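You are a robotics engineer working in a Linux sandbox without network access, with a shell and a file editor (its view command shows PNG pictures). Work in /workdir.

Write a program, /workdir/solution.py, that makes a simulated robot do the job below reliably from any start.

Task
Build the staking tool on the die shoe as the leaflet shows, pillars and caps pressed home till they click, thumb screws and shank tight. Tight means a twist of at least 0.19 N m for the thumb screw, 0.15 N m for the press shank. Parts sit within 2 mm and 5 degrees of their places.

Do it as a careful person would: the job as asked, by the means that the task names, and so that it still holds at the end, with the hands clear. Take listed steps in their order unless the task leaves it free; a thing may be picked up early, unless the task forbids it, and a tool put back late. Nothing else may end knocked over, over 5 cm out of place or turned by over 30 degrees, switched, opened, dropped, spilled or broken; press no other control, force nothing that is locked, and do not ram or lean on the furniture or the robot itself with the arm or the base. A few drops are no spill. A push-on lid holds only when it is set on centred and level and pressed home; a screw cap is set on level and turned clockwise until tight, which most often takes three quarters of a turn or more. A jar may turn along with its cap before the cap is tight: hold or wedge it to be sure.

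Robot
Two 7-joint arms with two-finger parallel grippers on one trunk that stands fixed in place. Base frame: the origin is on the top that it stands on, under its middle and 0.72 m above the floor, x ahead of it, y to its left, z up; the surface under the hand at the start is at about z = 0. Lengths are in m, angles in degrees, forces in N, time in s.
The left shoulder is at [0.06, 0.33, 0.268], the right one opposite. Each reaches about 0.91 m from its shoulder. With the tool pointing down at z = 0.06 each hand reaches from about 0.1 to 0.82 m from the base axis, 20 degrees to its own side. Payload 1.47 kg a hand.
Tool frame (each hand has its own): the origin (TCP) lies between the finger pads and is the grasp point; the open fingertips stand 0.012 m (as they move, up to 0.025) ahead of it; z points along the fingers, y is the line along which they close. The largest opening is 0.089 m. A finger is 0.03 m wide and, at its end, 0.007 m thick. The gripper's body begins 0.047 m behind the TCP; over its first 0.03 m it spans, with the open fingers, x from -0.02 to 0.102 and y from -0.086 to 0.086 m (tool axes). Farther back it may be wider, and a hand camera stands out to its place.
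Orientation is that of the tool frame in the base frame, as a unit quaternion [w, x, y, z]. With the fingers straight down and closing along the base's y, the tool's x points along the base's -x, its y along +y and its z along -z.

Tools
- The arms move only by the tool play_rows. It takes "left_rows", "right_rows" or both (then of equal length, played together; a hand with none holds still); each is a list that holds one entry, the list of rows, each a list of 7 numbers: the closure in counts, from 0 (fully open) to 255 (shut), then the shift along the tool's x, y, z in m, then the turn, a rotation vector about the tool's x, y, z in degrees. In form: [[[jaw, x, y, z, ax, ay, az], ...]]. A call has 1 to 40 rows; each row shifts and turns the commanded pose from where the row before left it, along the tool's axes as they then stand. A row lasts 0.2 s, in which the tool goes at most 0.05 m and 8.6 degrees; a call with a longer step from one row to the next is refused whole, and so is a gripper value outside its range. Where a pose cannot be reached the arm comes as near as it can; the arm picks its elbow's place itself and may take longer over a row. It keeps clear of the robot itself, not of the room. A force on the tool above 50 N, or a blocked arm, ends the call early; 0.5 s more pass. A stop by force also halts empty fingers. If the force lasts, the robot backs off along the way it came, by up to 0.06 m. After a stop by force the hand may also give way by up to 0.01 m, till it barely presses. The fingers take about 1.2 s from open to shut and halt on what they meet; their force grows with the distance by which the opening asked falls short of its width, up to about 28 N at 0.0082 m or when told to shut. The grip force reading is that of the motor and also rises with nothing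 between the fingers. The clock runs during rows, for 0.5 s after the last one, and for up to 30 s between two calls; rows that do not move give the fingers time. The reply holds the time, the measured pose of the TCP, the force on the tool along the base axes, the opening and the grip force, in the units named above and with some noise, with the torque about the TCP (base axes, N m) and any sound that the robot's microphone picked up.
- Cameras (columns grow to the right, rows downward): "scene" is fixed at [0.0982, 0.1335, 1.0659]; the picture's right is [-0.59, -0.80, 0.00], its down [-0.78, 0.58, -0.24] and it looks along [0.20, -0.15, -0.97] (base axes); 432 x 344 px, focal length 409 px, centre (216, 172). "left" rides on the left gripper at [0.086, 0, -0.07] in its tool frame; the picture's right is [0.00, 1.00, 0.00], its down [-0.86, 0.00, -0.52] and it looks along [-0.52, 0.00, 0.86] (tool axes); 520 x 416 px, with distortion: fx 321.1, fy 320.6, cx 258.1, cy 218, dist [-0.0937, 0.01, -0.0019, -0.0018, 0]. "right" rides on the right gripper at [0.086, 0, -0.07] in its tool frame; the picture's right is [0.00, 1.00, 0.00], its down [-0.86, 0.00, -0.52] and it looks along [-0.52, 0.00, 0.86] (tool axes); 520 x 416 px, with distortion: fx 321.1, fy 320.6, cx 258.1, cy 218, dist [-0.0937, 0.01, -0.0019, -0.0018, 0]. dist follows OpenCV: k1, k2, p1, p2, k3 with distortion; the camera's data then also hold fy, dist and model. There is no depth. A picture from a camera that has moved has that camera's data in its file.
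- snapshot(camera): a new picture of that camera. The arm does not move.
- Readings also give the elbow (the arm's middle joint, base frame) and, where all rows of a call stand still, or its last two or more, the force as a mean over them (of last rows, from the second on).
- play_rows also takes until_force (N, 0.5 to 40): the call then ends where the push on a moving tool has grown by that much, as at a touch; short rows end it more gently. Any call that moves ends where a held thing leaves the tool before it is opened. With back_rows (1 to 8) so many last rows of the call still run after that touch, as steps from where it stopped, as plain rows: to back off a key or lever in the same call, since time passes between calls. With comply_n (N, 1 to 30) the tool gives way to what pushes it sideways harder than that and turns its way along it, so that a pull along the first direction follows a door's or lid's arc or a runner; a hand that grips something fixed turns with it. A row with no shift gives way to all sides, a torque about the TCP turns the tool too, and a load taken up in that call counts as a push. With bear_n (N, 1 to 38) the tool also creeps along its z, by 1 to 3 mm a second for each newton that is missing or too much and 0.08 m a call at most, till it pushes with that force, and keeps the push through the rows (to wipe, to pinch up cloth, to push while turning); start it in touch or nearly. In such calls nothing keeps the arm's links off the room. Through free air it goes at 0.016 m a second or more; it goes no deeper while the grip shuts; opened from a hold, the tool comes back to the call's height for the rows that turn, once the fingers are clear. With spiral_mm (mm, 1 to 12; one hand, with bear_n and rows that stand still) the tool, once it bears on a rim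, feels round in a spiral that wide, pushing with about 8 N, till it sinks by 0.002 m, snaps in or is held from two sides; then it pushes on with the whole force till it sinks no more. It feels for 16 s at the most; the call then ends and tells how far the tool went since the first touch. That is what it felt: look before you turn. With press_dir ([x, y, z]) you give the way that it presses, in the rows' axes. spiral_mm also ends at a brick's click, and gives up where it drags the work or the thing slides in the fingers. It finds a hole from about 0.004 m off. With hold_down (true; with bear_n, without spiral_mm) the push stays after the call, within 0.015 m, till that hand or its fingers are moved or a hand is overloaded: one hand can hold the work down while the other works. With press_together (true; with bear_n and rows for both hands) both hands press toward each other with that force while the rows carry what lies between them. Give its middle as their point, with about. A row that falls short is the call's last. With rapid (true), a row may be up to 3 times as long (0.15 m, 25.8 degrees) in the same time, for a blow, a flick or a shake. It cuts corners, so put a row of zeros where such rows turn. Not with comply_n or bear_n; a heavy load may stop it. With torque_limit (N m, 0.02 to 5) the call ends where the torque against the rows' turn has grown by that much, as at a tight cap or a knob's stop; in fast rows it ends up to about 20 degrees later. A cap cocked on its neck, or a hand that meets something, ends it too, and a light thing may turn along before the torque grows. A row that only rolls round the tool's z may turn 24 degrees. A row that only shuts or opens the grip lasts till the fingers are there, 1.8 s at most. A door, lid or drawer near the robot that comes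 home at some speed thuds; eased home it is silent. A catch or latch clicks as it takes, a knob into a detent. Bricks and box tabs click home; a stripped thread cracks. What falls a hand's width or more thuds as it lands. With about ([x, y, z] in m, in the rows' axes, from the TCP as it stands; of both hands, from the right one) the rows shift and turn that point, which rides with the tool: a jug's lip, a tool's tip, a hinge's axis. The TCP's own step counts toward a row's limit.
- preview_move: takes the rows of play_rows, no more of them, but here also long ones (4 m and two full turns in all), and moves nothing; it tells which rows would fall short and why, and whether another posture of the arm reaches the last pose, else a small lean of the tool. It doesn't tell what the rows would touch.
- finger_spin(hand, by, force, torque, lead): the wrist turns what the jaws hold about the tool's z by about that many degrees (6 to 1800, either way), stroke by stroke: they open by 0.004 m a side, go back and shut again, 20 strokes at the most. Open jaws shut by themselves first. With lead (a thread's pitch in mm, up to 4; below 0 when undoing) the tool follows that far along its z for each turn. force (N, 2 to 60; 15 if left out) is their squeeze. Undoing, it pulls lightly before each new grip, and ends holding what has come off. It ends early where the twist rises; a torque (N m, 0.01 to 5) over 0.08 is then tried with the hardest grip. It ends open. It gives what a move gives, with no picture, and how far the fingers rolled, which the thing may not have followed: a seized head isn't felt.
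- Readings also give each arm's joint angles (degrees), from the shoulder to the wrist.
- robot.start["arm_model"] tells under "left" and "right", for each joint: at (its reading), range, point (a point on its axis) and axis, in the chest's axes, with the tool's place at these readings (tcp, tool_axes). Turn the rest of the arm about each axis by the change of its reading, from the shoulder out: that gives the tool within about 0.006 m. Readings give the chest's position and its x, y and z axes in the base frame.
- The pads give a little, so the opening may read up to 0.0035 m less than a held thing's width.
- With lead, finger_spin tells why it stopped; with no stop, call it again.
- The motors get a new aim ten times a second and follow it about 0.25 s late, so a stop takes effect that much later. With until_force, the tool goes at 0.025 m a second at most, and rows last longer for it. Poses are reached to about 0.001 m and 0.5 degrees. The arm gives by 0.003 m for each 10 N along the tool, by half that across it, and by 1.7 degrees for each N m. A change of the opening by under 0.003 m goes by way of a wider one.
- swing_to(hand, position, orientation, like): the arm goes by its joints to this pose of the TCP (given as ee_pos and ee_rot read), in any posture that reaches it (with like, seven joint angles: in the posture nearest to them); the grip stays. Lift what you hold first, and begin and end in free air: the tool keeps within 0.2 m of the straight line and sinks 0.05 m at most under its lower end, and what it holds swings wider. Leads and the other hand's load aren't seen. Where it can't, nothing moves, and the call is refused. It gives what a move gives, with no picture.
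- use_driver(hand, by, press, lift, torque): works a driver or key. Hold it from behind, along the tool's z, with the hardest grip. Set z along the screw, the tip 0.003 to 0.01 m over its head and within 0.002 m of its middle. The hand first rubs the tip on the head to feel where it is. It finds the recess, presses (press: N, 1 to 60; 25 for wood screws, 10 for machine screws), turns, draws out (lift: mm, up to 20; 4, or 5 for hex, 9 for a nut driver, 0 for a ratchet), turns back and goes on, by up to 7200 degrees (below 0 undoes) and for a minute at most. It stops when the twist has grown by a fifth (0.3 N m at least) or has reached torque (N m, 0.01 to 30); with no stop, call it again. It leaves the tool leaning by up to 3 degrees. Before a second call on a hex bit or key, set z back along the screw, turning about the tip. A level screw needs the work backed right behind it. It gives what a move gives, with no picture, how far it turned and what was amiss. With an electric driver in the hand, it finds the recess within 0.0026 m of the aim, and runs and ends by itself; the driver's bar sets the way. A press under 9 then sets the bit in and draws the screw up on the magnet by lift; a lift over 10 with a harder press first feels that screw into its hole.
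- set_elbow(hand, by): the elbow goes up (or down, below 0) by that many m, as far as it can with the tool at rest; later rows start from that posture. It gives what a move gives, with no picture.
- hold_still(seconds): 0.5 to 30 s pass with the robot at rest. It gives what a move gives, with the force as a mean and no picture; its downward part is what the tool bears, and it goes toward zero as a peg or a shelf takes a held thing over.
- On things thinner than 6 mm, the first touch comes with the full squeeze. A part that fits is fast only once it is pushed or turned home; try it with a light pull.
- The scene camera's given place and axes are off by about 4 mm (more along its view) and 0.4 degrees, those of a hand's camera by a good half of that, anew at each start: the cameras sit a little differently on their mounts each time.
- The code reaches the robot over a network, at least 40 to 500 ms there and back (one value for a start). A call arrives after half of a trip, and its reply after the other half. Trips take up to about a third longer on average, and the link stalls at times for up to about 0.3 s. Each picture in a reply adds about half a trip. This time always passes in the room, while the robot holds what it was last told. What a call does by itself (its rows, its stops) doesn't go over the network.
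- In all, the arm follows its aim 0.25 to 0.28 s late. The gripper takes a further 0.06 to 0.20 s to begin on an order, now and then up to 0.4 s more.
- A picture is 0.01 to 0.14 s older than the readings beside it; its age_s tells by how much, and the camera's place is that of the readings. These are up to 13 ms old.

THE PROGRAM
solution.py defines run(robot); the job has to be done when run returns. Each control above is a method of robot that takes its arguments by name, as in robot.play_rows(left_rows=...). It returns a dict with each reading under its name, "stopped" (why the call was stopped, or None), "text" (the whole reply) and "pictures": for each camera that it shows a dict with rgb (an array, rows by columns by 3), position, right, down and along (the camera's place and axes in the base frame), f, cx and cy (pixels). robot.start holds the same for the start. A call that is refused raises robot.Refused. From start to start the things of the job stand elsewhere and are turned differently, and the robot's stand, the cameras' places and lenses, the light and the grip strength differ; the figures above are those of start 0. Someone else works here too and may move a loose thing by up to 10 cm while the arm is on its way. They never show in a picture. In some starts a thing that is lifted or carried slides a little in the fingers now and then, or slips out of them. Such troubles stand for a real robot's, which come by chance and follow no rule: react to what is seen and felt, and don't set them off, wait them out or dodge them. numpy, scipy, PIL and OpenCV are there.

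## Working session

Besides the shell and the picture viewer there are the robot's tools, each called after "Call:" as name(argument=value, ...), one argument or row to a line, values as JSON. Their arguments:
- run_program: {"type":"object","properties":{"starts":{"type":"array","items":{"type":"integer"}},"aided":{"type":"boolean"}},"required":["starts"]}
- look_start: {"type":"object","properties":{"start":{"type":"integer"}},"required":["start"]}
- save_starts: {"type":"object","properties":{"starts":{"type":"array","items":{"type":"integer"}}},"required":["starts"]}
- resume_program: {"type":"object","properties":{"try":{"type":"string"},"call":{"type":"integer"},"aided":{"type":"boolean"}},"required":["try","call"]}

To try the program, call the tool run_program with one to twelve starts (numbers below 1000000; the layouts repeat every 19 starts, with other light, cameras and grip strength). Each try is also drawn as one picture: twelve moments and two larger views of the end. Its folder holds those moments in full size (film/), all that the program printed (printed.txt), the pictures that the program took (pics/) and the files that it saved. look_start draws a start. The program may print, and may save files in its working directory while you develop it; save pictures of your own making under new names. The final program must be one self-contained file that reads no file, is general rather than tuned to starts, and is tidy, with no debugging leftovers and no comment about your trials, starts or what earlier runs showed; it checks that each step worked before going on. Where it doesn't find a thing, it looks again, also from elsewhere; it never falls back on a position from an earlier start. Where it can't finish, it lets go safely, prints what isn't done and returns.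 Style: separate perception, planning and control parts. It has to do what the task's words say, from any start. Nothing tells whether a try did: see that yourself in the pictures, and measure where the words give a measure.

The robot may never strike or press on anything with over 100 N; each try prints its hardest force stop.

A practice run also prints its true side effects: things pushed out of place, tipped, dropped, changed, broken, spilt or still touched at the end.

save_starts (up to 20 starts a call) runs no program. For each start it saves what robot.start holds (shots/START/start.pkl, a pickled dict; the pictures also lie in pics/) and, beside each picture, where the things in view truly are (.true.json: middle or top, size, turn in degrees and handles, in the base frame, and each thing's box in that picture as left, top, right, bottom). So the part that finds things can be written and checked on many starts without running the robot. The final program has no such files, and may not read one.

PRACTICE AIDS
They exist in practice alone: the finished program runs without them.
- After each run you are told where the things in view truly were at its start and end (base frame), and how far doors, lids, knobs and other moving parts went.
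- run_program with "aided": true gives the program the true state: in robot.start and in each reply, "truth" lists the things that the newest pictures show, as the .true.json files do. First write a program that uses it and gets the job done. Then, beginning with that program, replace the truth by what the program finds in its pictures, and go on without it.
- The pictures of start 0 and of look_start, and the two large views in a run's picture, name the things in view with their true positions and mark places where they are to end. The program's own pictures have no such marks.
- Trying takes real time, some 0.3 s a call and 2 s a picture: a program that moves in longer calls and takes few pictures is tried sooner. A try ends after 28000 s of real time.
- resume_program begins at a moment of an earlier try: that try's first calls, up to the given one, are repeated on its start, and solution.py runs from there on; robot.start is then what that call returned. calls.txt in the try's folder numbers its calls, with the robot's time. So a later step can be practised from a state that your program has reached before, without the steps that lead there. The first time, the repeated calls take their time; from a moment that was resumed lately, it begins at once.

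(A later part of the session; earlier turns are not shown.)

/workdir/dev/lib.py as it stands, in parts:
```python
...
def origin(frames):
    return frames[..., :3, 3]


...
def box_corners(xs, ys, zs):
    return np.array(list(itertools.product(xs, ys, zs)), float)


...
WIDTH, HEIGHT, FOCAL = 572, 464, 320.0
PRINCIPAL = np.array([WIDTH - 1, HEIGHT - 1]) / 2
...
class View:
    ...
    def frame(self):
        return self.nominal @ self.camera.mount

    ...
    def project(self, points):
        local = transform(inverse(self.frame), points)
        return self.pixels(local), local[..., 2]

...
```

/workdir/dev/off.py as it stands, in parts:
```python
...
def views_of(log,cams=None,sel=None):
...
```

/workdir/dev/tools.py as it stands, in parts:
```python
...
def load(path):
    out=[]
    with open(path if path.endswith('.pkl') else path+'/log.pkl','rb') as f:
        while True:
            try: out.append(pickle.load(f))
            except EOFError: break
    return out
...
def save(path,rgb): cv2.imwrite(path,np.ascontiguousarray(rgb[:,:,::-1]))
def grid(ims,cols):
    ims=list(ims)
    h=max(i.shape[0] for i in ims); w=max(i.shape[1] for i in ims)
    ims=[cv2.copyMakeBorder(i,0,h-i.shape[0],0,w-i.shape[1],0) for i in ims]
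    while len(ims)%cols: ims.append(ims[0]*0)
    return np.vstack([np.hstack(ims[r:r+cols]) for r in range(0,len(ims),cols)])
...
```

```bash
cd /workdir; cat runs/007_start1/solution.py | tail -40; cat tmp/a.py
```

```text
def tipz(w): return 0.012+np.sqrt(0.055**2-(0.035465-(0.089-w)/2)**2)-0.042039
def jawfor(w): return int(np.clip(round(255*(1-w/0.089)),0,255))
def fine(A,p,R,tol=0.0005,n=5,step=0.03):
    p=np.array(p,float)
    for i in range(n):
        rows=A.rows(p,R,step)
        rep=A.play(rows)
        if rep['stopped']: print('STOP',rep['stopped']); break
        if np.linalg.norm(A.p-p)<tol: break
def st(A,tag=''):
    r=A.rep; s=A.side
    extra={k:v for k,v in r.items() if not k.startswith(('left_','right_','chest','truth','pictures','text','time_s','left joints','right joints')) and v is not None}
    print(f"{tag:14s} t={r['time_s']} p={A.p*1000} F={r[s+'_force']} T={r[s+'_torque']} w={r[s+'_opening']} g={r[s+'_finger_force']}",extra)
def truth(rep,name,near=None):
    c=[t for t in rep['truth'] if t['name']==name]
    if near is not None and c: return min(c,key=lambda t:np.linalg.norm(np.array(t['centre'][:len(near)])-near))
    return c
def look(A,target,dist,opts):
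    for yaw,pitch in opts:
        p,R=viewpose(target,dist,yaw,pitch)
        q,e=plan(A,p,R)
        if e<1e-3 and swing(A,p,R):
            A.snap(); return True
    print('NO VIEW',target)
def park(A):
    sg=1 if A.side=='left' else -1
    swing(A,[0.22,0.72*sg,0.32],rz(90*sg)@DOWN)
def run(robot):
    t0=time.time(); print('start',t0)
    robot,L,Rr=setup(robot)
    pil=truth(robot.start,'guide pillar'); S=np.array([pil[0]['centre'][0]-0.105,min(p['centre'][1] for p in pil)-0.285,0.02])
    park(L)
    for A,sg in ((Rr,-1),(L,1)):
        for x,y in [(0.44,0.1),(0.44,0.3),(0.44,0.5),(0.24,0.55),(0.24,0.38),(0.22,0.2),(0.22,0.02)]:
            look(A,[x,y*sg,0],0.33,[(90*sg,8),(135*sg,8),(45*sg,8),(90*sg,25),(180,8)])
        for yaw,pitch,d in [(45,30,0.2),(90,0,0.2),(180,20,0.2),(270,25,0.22)]:
            look(A,S,d,[(yaw*sg,pitch),(yaw*sg+20,pitch)])
        park(A)
    robot.snapshot(camera='scene')
    print('end',time.time(),time.time()-t0)
import sys; sys.path.insert(0,'dev')
from off import *
import re
st=load('runs/010_start1')[0][2]; ch=Chain(st,'left')
def ik(T,q,n=40):
    for i in range(n):
        F,p,a=ch.forward(q)
        e=np.c_[origin(T)-origin(F),0.3*Rotation.from_matrix(T[:,:3,:3]@np.swapaxes(F[:,:3,:3],1,2)).as_rotvec()]
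        J=np.concatenate([np.cross(a,origin(F)[:,None]-p),0.3*a],2)
        dq=(J@np.linalg.solve(np.swapaxes(J,1,2)@J+1e-4*np.eye(6),e[...,None]))[...,0]
        q=np.clip(q+dq*np.minimum(1,0.2/np.abs(dq).max(1,keepdims=True)),*ch.limits.T)
    return q,np.linalg.norm(e,axis=1)
D=[d for s in (1,2,3) for d in pickle.load(open(f'runs/010_start{s}/reach.pkl','rb'))]
T=np.array([pose(d[2],d[1]) for d in D]); q0=np.radians([d[3]['left_joint angles'] for d in D])
q,e=ik(T,q0)
pts=np.vstack([box_corners(*np.linspace(b[0],b[1],4).T) for b in hand_boxes(0.037)])
P=transform(T,pts); dh=np.hypot(P[...,0]-0.06,P[...,1]-0.33).min(1)
S=ch.spine(q); 
lab=np.array([0 if 'every' in d[4] else 1 if 'body' in d[4] else 2 if 'joint' in d[4] else 3 for d in D]); print(np.bincount(lab))
ax=transform(T,np.array([[0,0,z] for z in np.linspace(-0.27,-0.16,5)])); dw=np.hypot(ax[...,0]-0.06,ax[...,1]-0.33).min(1)
ws=np.linalg.norm(S[:,2]-ch.shoulder,axis=1)
def sc(x,y,xr,yr,name):
    im=np.full((500,600,3),255,np.uint8)
    for a,b,l in zip(x,y,lab): cv2.circle(im,(int((a-xr[0])/(xr[1]-xr[0])*600),int(500-(b-yr[0])/(yr[1]-yr[0])*500)),2,[(0,170,0),(255,0,0),(0,0,255),(0,0,0)][l],-1)
    for a in np.linspace(*xr,7): cv2.putText(im,'%.2f'%a,(int((a-xr[0])/(xr[1]-xr[0])*600),495),0,0.4,(0,0,0))
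    for a in np.linspace(*yr,6): cv2.putText(im,'%.2f'%a,(0,int(500-(a-yr[0])/(yr[1]-yr[0])*500)),0,0.4,(0,0,0))
    cv2.putText(im,name,(100,15),0,0.5,(0,0,0)); return im
print('ik ok',(e<1e-3).mean(),(e[lab==0]<1e-3).mean())
save('tmp/m.png',grid([sc(dh,dw,(0,0.18),(0.05,0.35),'hand-axis, wrist-axis'),sc(dh,ws,(0,0.18),(0.05,0.45),'hand-axis, wrist-shoulder'),sc(ws,np.degrees(q[:,3]),(0.05,0.41),(130,185),'ws, j4')],3))
ok=lab==0; r=np.hypot(T[:,0,3]-0.06,T[:,1,3]-0.33); print(np.sort(r[ok])[:10])
print(np.degrees(q[ok][:8]))
```

```bash
cd /workdir; cat > tmp/a.py <<'E'
import sys; sys.path.insert(0,'dev')
from off import *
ims=[]
for s in (1,2,3,5,6,16):
    log=load(f'runs/007_start{s}')
    p=[r['pictures']['scene'] for n,k,r in log if 'scene' in r.get('pictures',{})][-1]
    ims.append(p['rgb'])
    print(s,{k:v for k,v in p.items() if k!='rgb'} if s==1 else '')
    names={}
    for n,k,r in log:
        for t in r.get('truth',[]):
            if t['name'] not in ('dowel pin','stop post','guide pillar','die spring','staking punch','thumb screw','press shank','pillar cap','anvil block','punch plate','backing plate'): names[(t['name'],tuple(t['centre']))]=t
    for t in names.values(): print('   ',t['name'],t['centre'],t['size'],t.get('yaw'),t.get('tilt'))
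save('tmp/m.png',cv2.resize(grid(ims,3),None,fx=1.3,fy=1.3,interpolation=cv2.INTER_CUBIC))
E
python tmp/a.py
```

```text
1 {'position': array([-0.13,  1.03,  0.46]), 'right': array([-0.84, -0.54,  0.  ]), 'down': array([-0.18,  0.28, -0.94]), 'along': array([ 0.51, -0.79, -0.34]), 'f': 408.0, 'cx': 216.0, 'cy': 172.0, 'age_s': 0.087}
2 
3 
5 
    leaflet [0.577, 0.15, 0.133] [0.42, 0.193, 0.265] -90.0 0
    wireless mouse base [0.233, 0.729, 0.008] [0.116, 0.056, 0.015] -86.0 0
    side frame [0.324, 0.737, 0.015] [0.116, 0.056, 0.031] -93.0 0
    wide yellow plug [0.283, -0.567, 0.005] [0.016, 0.009, 0.041] 0.0 90
    narrow yellow plug [0.238, -0.565, 0.004] [0.012, 0.008, 0.032] 0.0 90
6 
    wireless mouse base [0.283, 0.529, 0.008] [0.116, 0.056, 0.015] -86.0 0
16 
    wireless mouse base [0.283, 0.429, 0.008] [0.116, 0.056, 0.015] -86.0 0
```

View /workdir/tmp/m.png

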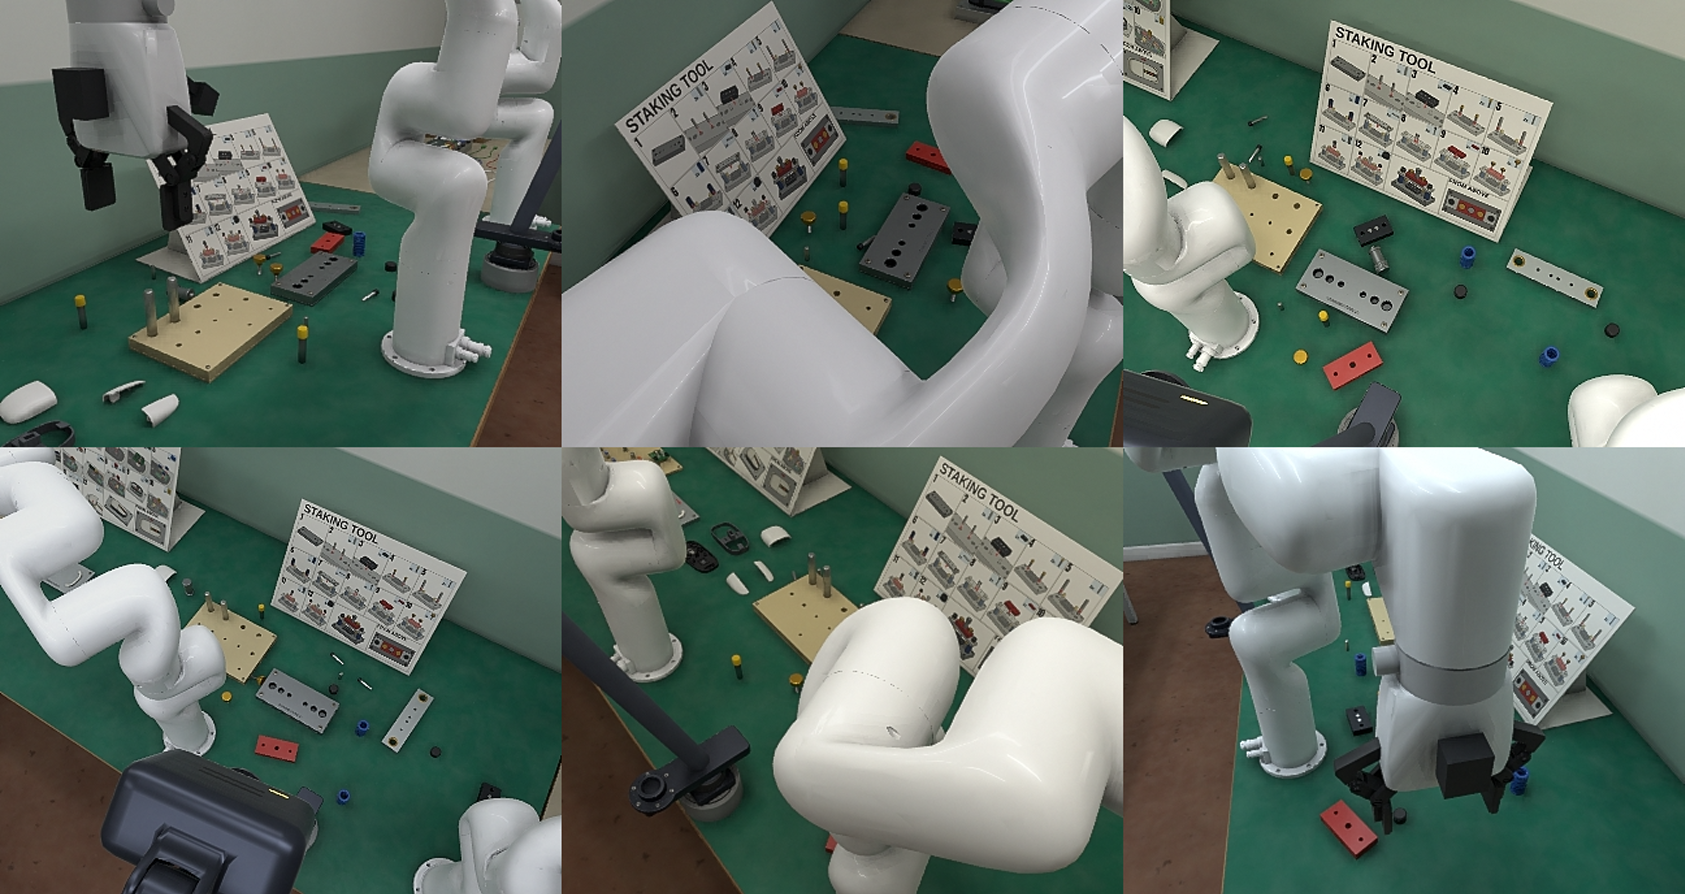

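```bash
cd /workdir; cat > tmp/a.py <<'E'
import sys; sys.path.insert(0,'dev')
from off import *
log=load('runs/007_start5'); V,cams=views_of(log)
B=box_corners((0.577-0.0965,0.577+0.0965),(0.15-0.21,0.15+0.21),(0,0.265))
ims=[]
for k in (0,1,2,9,11,12,13,20,21):
    v=V[k]; im=v.image.copy()
    for i in range(8):
        for j in range(i):
            if (B[i]!=B[j]).sum()==1:
                P=np.linspace(B[i],B[j],200); uv,d=v.project(P)
                for (a,b),z in zip(uv,d):
                    if z>0.03 and 0<=a<571 and 0<=b<463: im[int(b),int(a)]=(255,0,255)
    cv2.putText(im,str(k),(10,20),0,0.6,(255,255,0)); ims.append(im)
save('tmp/m.png',grid(ims,3))
E
python tmp/a.py; python - <<'E'
import json,glob
for s in range(19):
    d={}
    for f in glob.glob(f'/workdir/shots/{s}/pics/*.true.json'):
        for t in json.load(open(f))['things']:
            if t['name'] not in ('dowel pin','stop post','die spring','staking punch','thumb screw','press shank','pillar cap','anvil block','punch plate','backing plate'): d[(t['name'],tuple(t['centre']))]=t
    print(s,[(n[:8],c[0],c[1]) for (n,c),t in sorted(d.items())])
E
```

```text
0 [('guide pi', 0.423, 0.235), ('guide pi', 0.423, 0.285)]
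1 [('guide pi', 0.423, 0.485), ('guide pi', 0.423, 0.535)]
2 [('guide pi', 0.423, 0.335), ('guide pi', 0.423, 0.385)]
3 [('guide pi', 0.323, 0.435), ('guide pi', 0.323, 0.485)]
4 [('guide pi', 0.373, 0.385), ('guide pi', 0.373, 0.435)]
5 [('guide pi', 0.373, 0.435), ('guide pi', 0.373, 0.485), ('leaflet', 0.577, 0.15)]
6 [('guide pi', 0.423, 0.235), ('guide pi', 0.423, 0.285)]
7 [('guide pi', 0.423, 0.335), ('guide pi', 0.423, 0.385)]
8 [('guide pi', 0.373, 0.185), ('guide pi', 0.373, 0.235), ('leaflet', 0.58, -0.125), ('left cli', 0.323, 0.339)]
9 [('guide pi', 0.423, 0.235), ('guide pi', 0.423, 0.285)]
10 [('guide pi', 0.373, 0.285), ('guide pi', 0.373, 0.335)]
11 [('guide pi', 0.373, 0.385), ('guide pi', 0.373, 0.435)]
12 [('guide pi', 0.373, 0.385), ('guide pi', 0.373, 0.435)]
13 [('guide pi', 0.423, 0.335), ('guide pi', 0.423, 0.385)]
14 [('guide pi', 0.423, 0.485), ('guide pi', 0.423, 0.535)]
15 [('guide pi', 0.423, 0.335), ('guide pi', 0.423, 0.385)]
16 [('guide pi', 0.423, 0.135), ('guide pi', 0.423, 0.185)]
17 [('guide pi', 0.373, 0.435), ('guide pi', 0.373, 0.485)]
18 [('guide pi', 0.323, 0.385), ('guide pi', 0.323, 0.435)]
```

View /workdir/tmp/m.png

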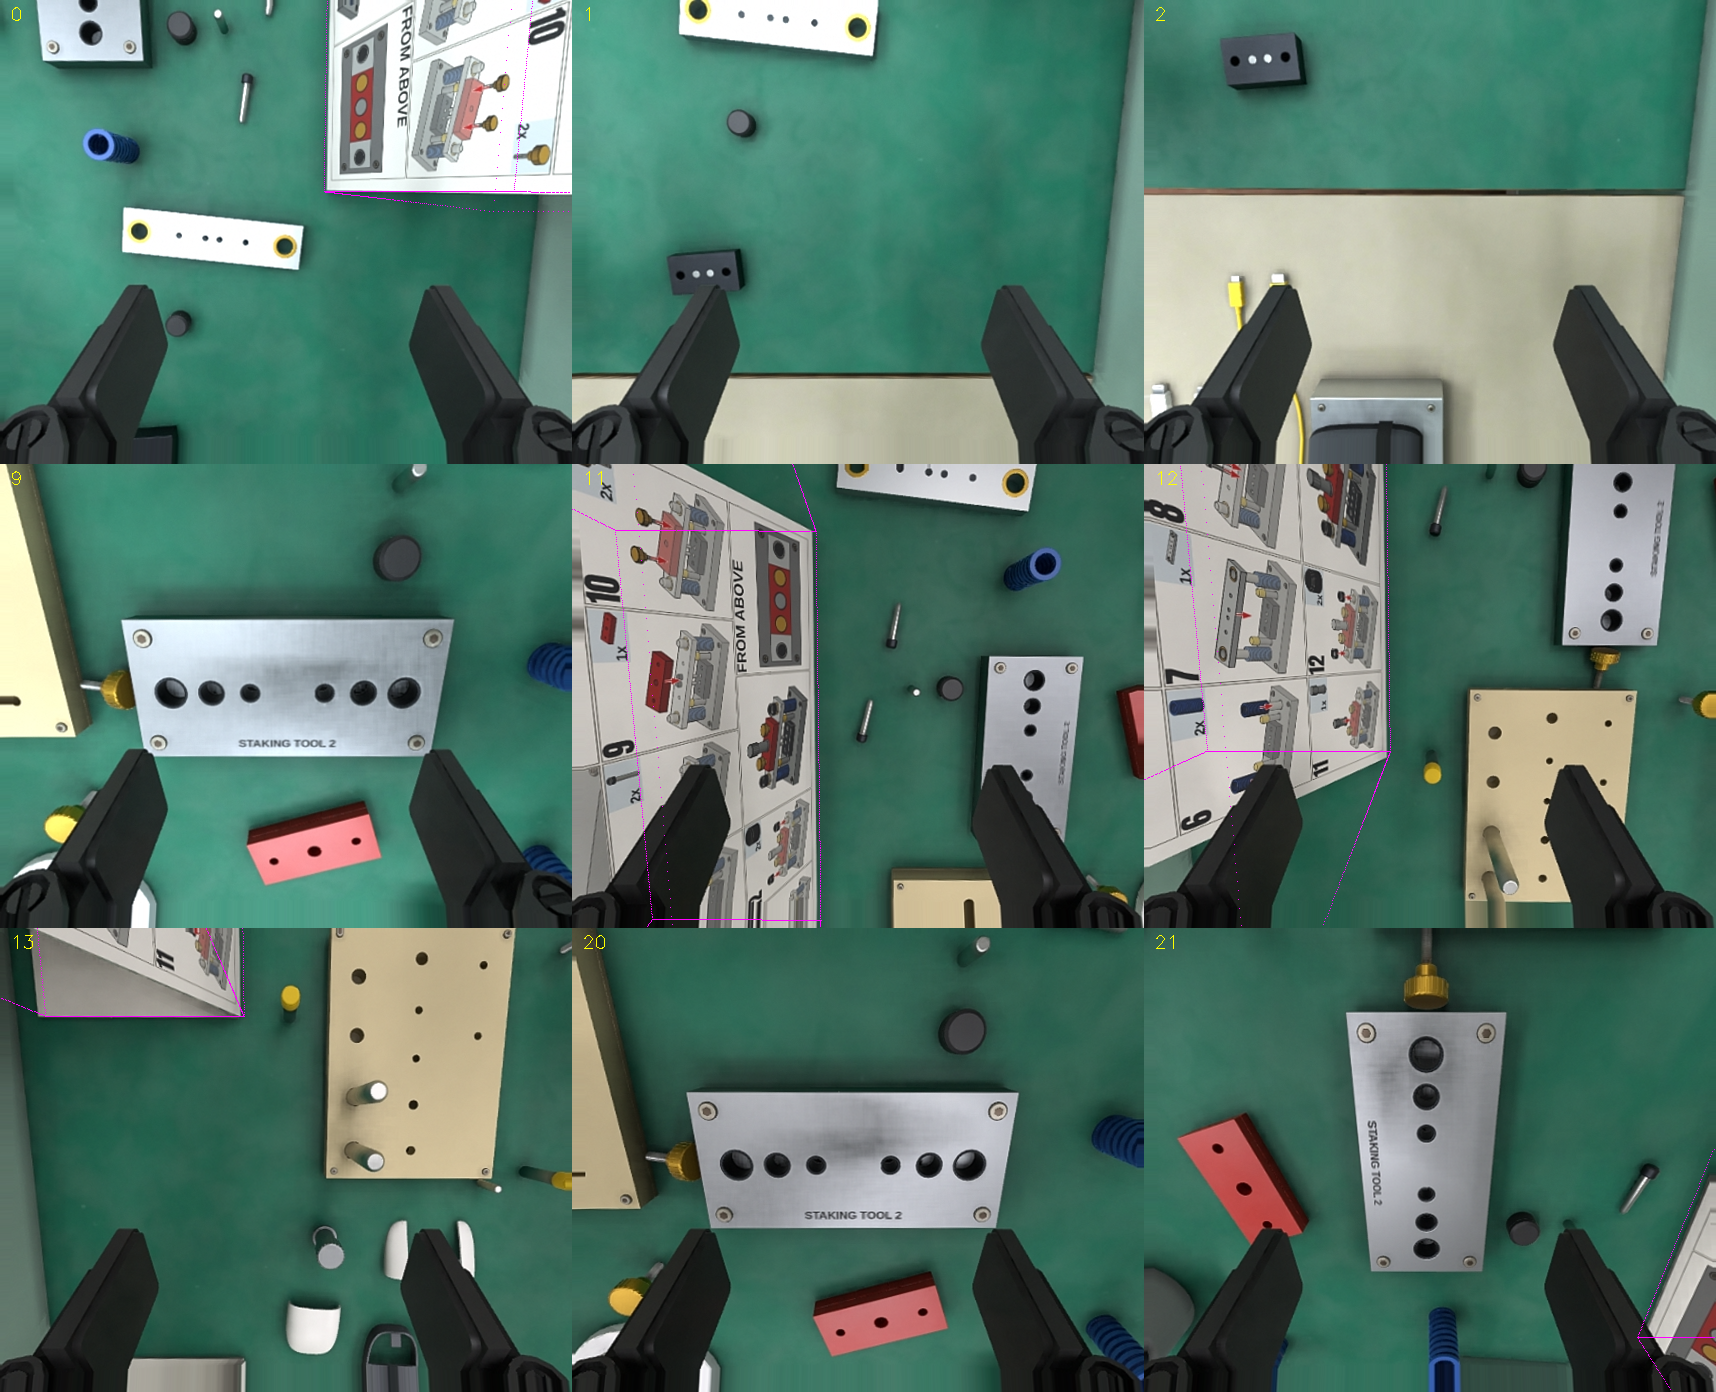

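```bash
cd /workdir; cat > tmp/a.py <<'E'
import sys; sys.path.insert(0,'dev')
from off import *
log=load('runs/007_start5'); V,cams=views_of(log)
# points on the side edges of the leaflet's face, read off the pictures
def ray(v,u,w):
    d=v.frame[:3,:3]@np.array([(u-PRINCIPAL[0])/FOCAL,(w-PRINCIPAL[1])/FOCAL,1]); return origin(v.frame),d
for k,u,w,y in [(11,680-572,0,-0.06),(12,0,865-464,0.36),(13,20,932-928,0.36)]:
    o,d=ray(V[k],u,w); p=o+d*(y-o[1])/d[1]; print(k,p*1000,np.degrees(np.arctan2(p[0]-0.4805,p[2])))
l=load('runs/007_start3'); p=[r['pictures']['scene'] for n,k,r in l if 'scene' in r.get('pictures',{})][-1]
print({k:v for k,v in log[0][2]['pictures']['left'].items() if k!='rgb'})
t=[t for n,k,r in log for t in r.get('truth',[]) if t['name']=='staking punch'][0]; print(t)
t=[t for n,k,r in log for t in r.get('truth',[]) if t['name']=='thumb screw' and t['tilt']>5][0]; print(t)
E
python tmp/a.py; cat runs/008_start0/printed.txt | head -30; tail -5 runs/008_start0/calls.txt; grep -A3 -E "spin" runs/008_start0/out.txt | cut -c1-420 | head -40
```

```text
11 [550.2  -60.   111.77] 31.948928760626988
12 [580.9  360.   181.16] 28.99464324985476
13 [578.76 360.   145.37] 34.056582062602516
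{'position': array([0.31, 0.43, 0.41]), 'right': array([-0.,  1., -0.]), 'down': array([0.86, 0.  , 0.52]), 'along': array([ 0.52,  0.  , -0.86]), 'f': 321.1, 'cx': 258.1, 'cy': 218.0, 'fy': 320.6, 'dist': array([-0.09,  0.01, -0.  , -0.  ,  0.  ]), 'model': 'radial', 'age_s': 0.018}
{'name': 'staking punch', 'centre': [0.428, 0.122, 0.004], 'size': [0.011, 0.011, 0.044], 'yaw': 166.0, 'tilt': 86, 'foot_top_z': [-0.003, 0.012]}
{'name': 'thumb screw', 'centre': [0.268, 0.268, 0.008], 'size': [0.024, 0.024, 0.039], 'yaw': 175.0, 'tilt': 73, 'foot_top_z': [-0.012, 0.028]}
371 991.3 s snapshot
372 993.4 s swing_to
373 993.6 s snapshot
374 997.7 s swing_to
375 997.8 s snapshot
spin zb=81.9   t=514.8 p=[317.  -83.2 137.6] F=[0.7, -0.6, -0.4] T=[0.01, -0.01, 0.0] w=0.0355 g=0.1 {'fingers rolled': 1030.0, 'strokes': 7}
time_s: 514.8
left_ee_pos: [0.317, -0.0832, 0.1376]
left_ee_rot: [0.004, 0.351, 0.936, 0.0]
--
spin zb=80.0   t=581.8 p=[317.  -83.7 135.7] F=[0.3, -0.3, 0.0] T=[0.01, 0.0, -0.01] w=0.0355 g=0.2 {'stopped': 'the twist at the wrist rose to the torque asked for', 'fingers rolled': 747.0, 'strokes': 7}
time_s: 581.8
left_ee_pos: [0.317, -0.0837, 0.1357]
left_ee_rot: [-0.006, 0.993, -0.117, 0.004]
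--
spin zb=93.2   t=690.3 p=[316.7 -19.5 148.9] F=[1.3, 0.4, 0.4] T=[-0.02, 0.04, 0.04] w=0.0358 g=0.0 {'fingers rolled': 1010.0, 'strokes': 7}
time_s: 690.3
left_ee_pos: [0.3167, -0.0195, 0.1489]
left_ee_rot: [0.002, 0.175, 0.985, -0.004]
--
spin zb=93.5   t=751.5 p=[316.2 -20.5 149.2] F=[-0.4, 0.5, -0.4] T=[0.02, 0.03, -0.01] w=0.0358 g=0.1 {'fingers rolled': 900.0, 'strokes': 6}
time_s: 751.5
left_ee_pos: [0.3162, -0.0205, 0.1492]
left_ee_rot: [-0.001, 0.181, 0.983, 0.001]
--
spin zb=93.7   t=812.6 p=[315.3 -20.2 149.4] F=[0.6, -0.4, -0.3] T=[0.01, 0.01, -0.03] w=0.0358 g=0.2 {'fingers rolled': 900.0, 'strokes': 6}
time_s: 812.6
left_ee_pos: [0.3153, -0.0202, 0.1494]
left_ee_rot: [-0.005, 0.185, 0.983, -0.002]
--
spin zb=93.0   t=915.5 p=[325.1 -51.8 159.1] F=[0.0, -0.1, -0.5] T=[0.02, 0.01, 0.0] w=0.0373 g=0.1 {'fingers rolled': 1100.0, 'strokes': 7}
time_s: 915.5
left_ee_pos: [0.2506, 0.6194, 0.3193]
left_ee_rot: [-0.001, 0.709, -0.705, -0.001]
--
spin zb=90.7   t=972.3 p=[325.7 -52.1 156.8] F=[0.2, 0.0, 0.1] T=[-0.01, 0.01, -0.02] w=0.0375 g=0.0 {'stopped': 'the twist at the wrist rose to the torque asked for', 'fingers rolled': 530.0, 'strokes': 6}
time_s: 972.3
left_ee_pos: [0.2506, 0.6194, 0.3193]
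left_ee_rot: [-0.001, 0.709, -0.705, -0.001]
```

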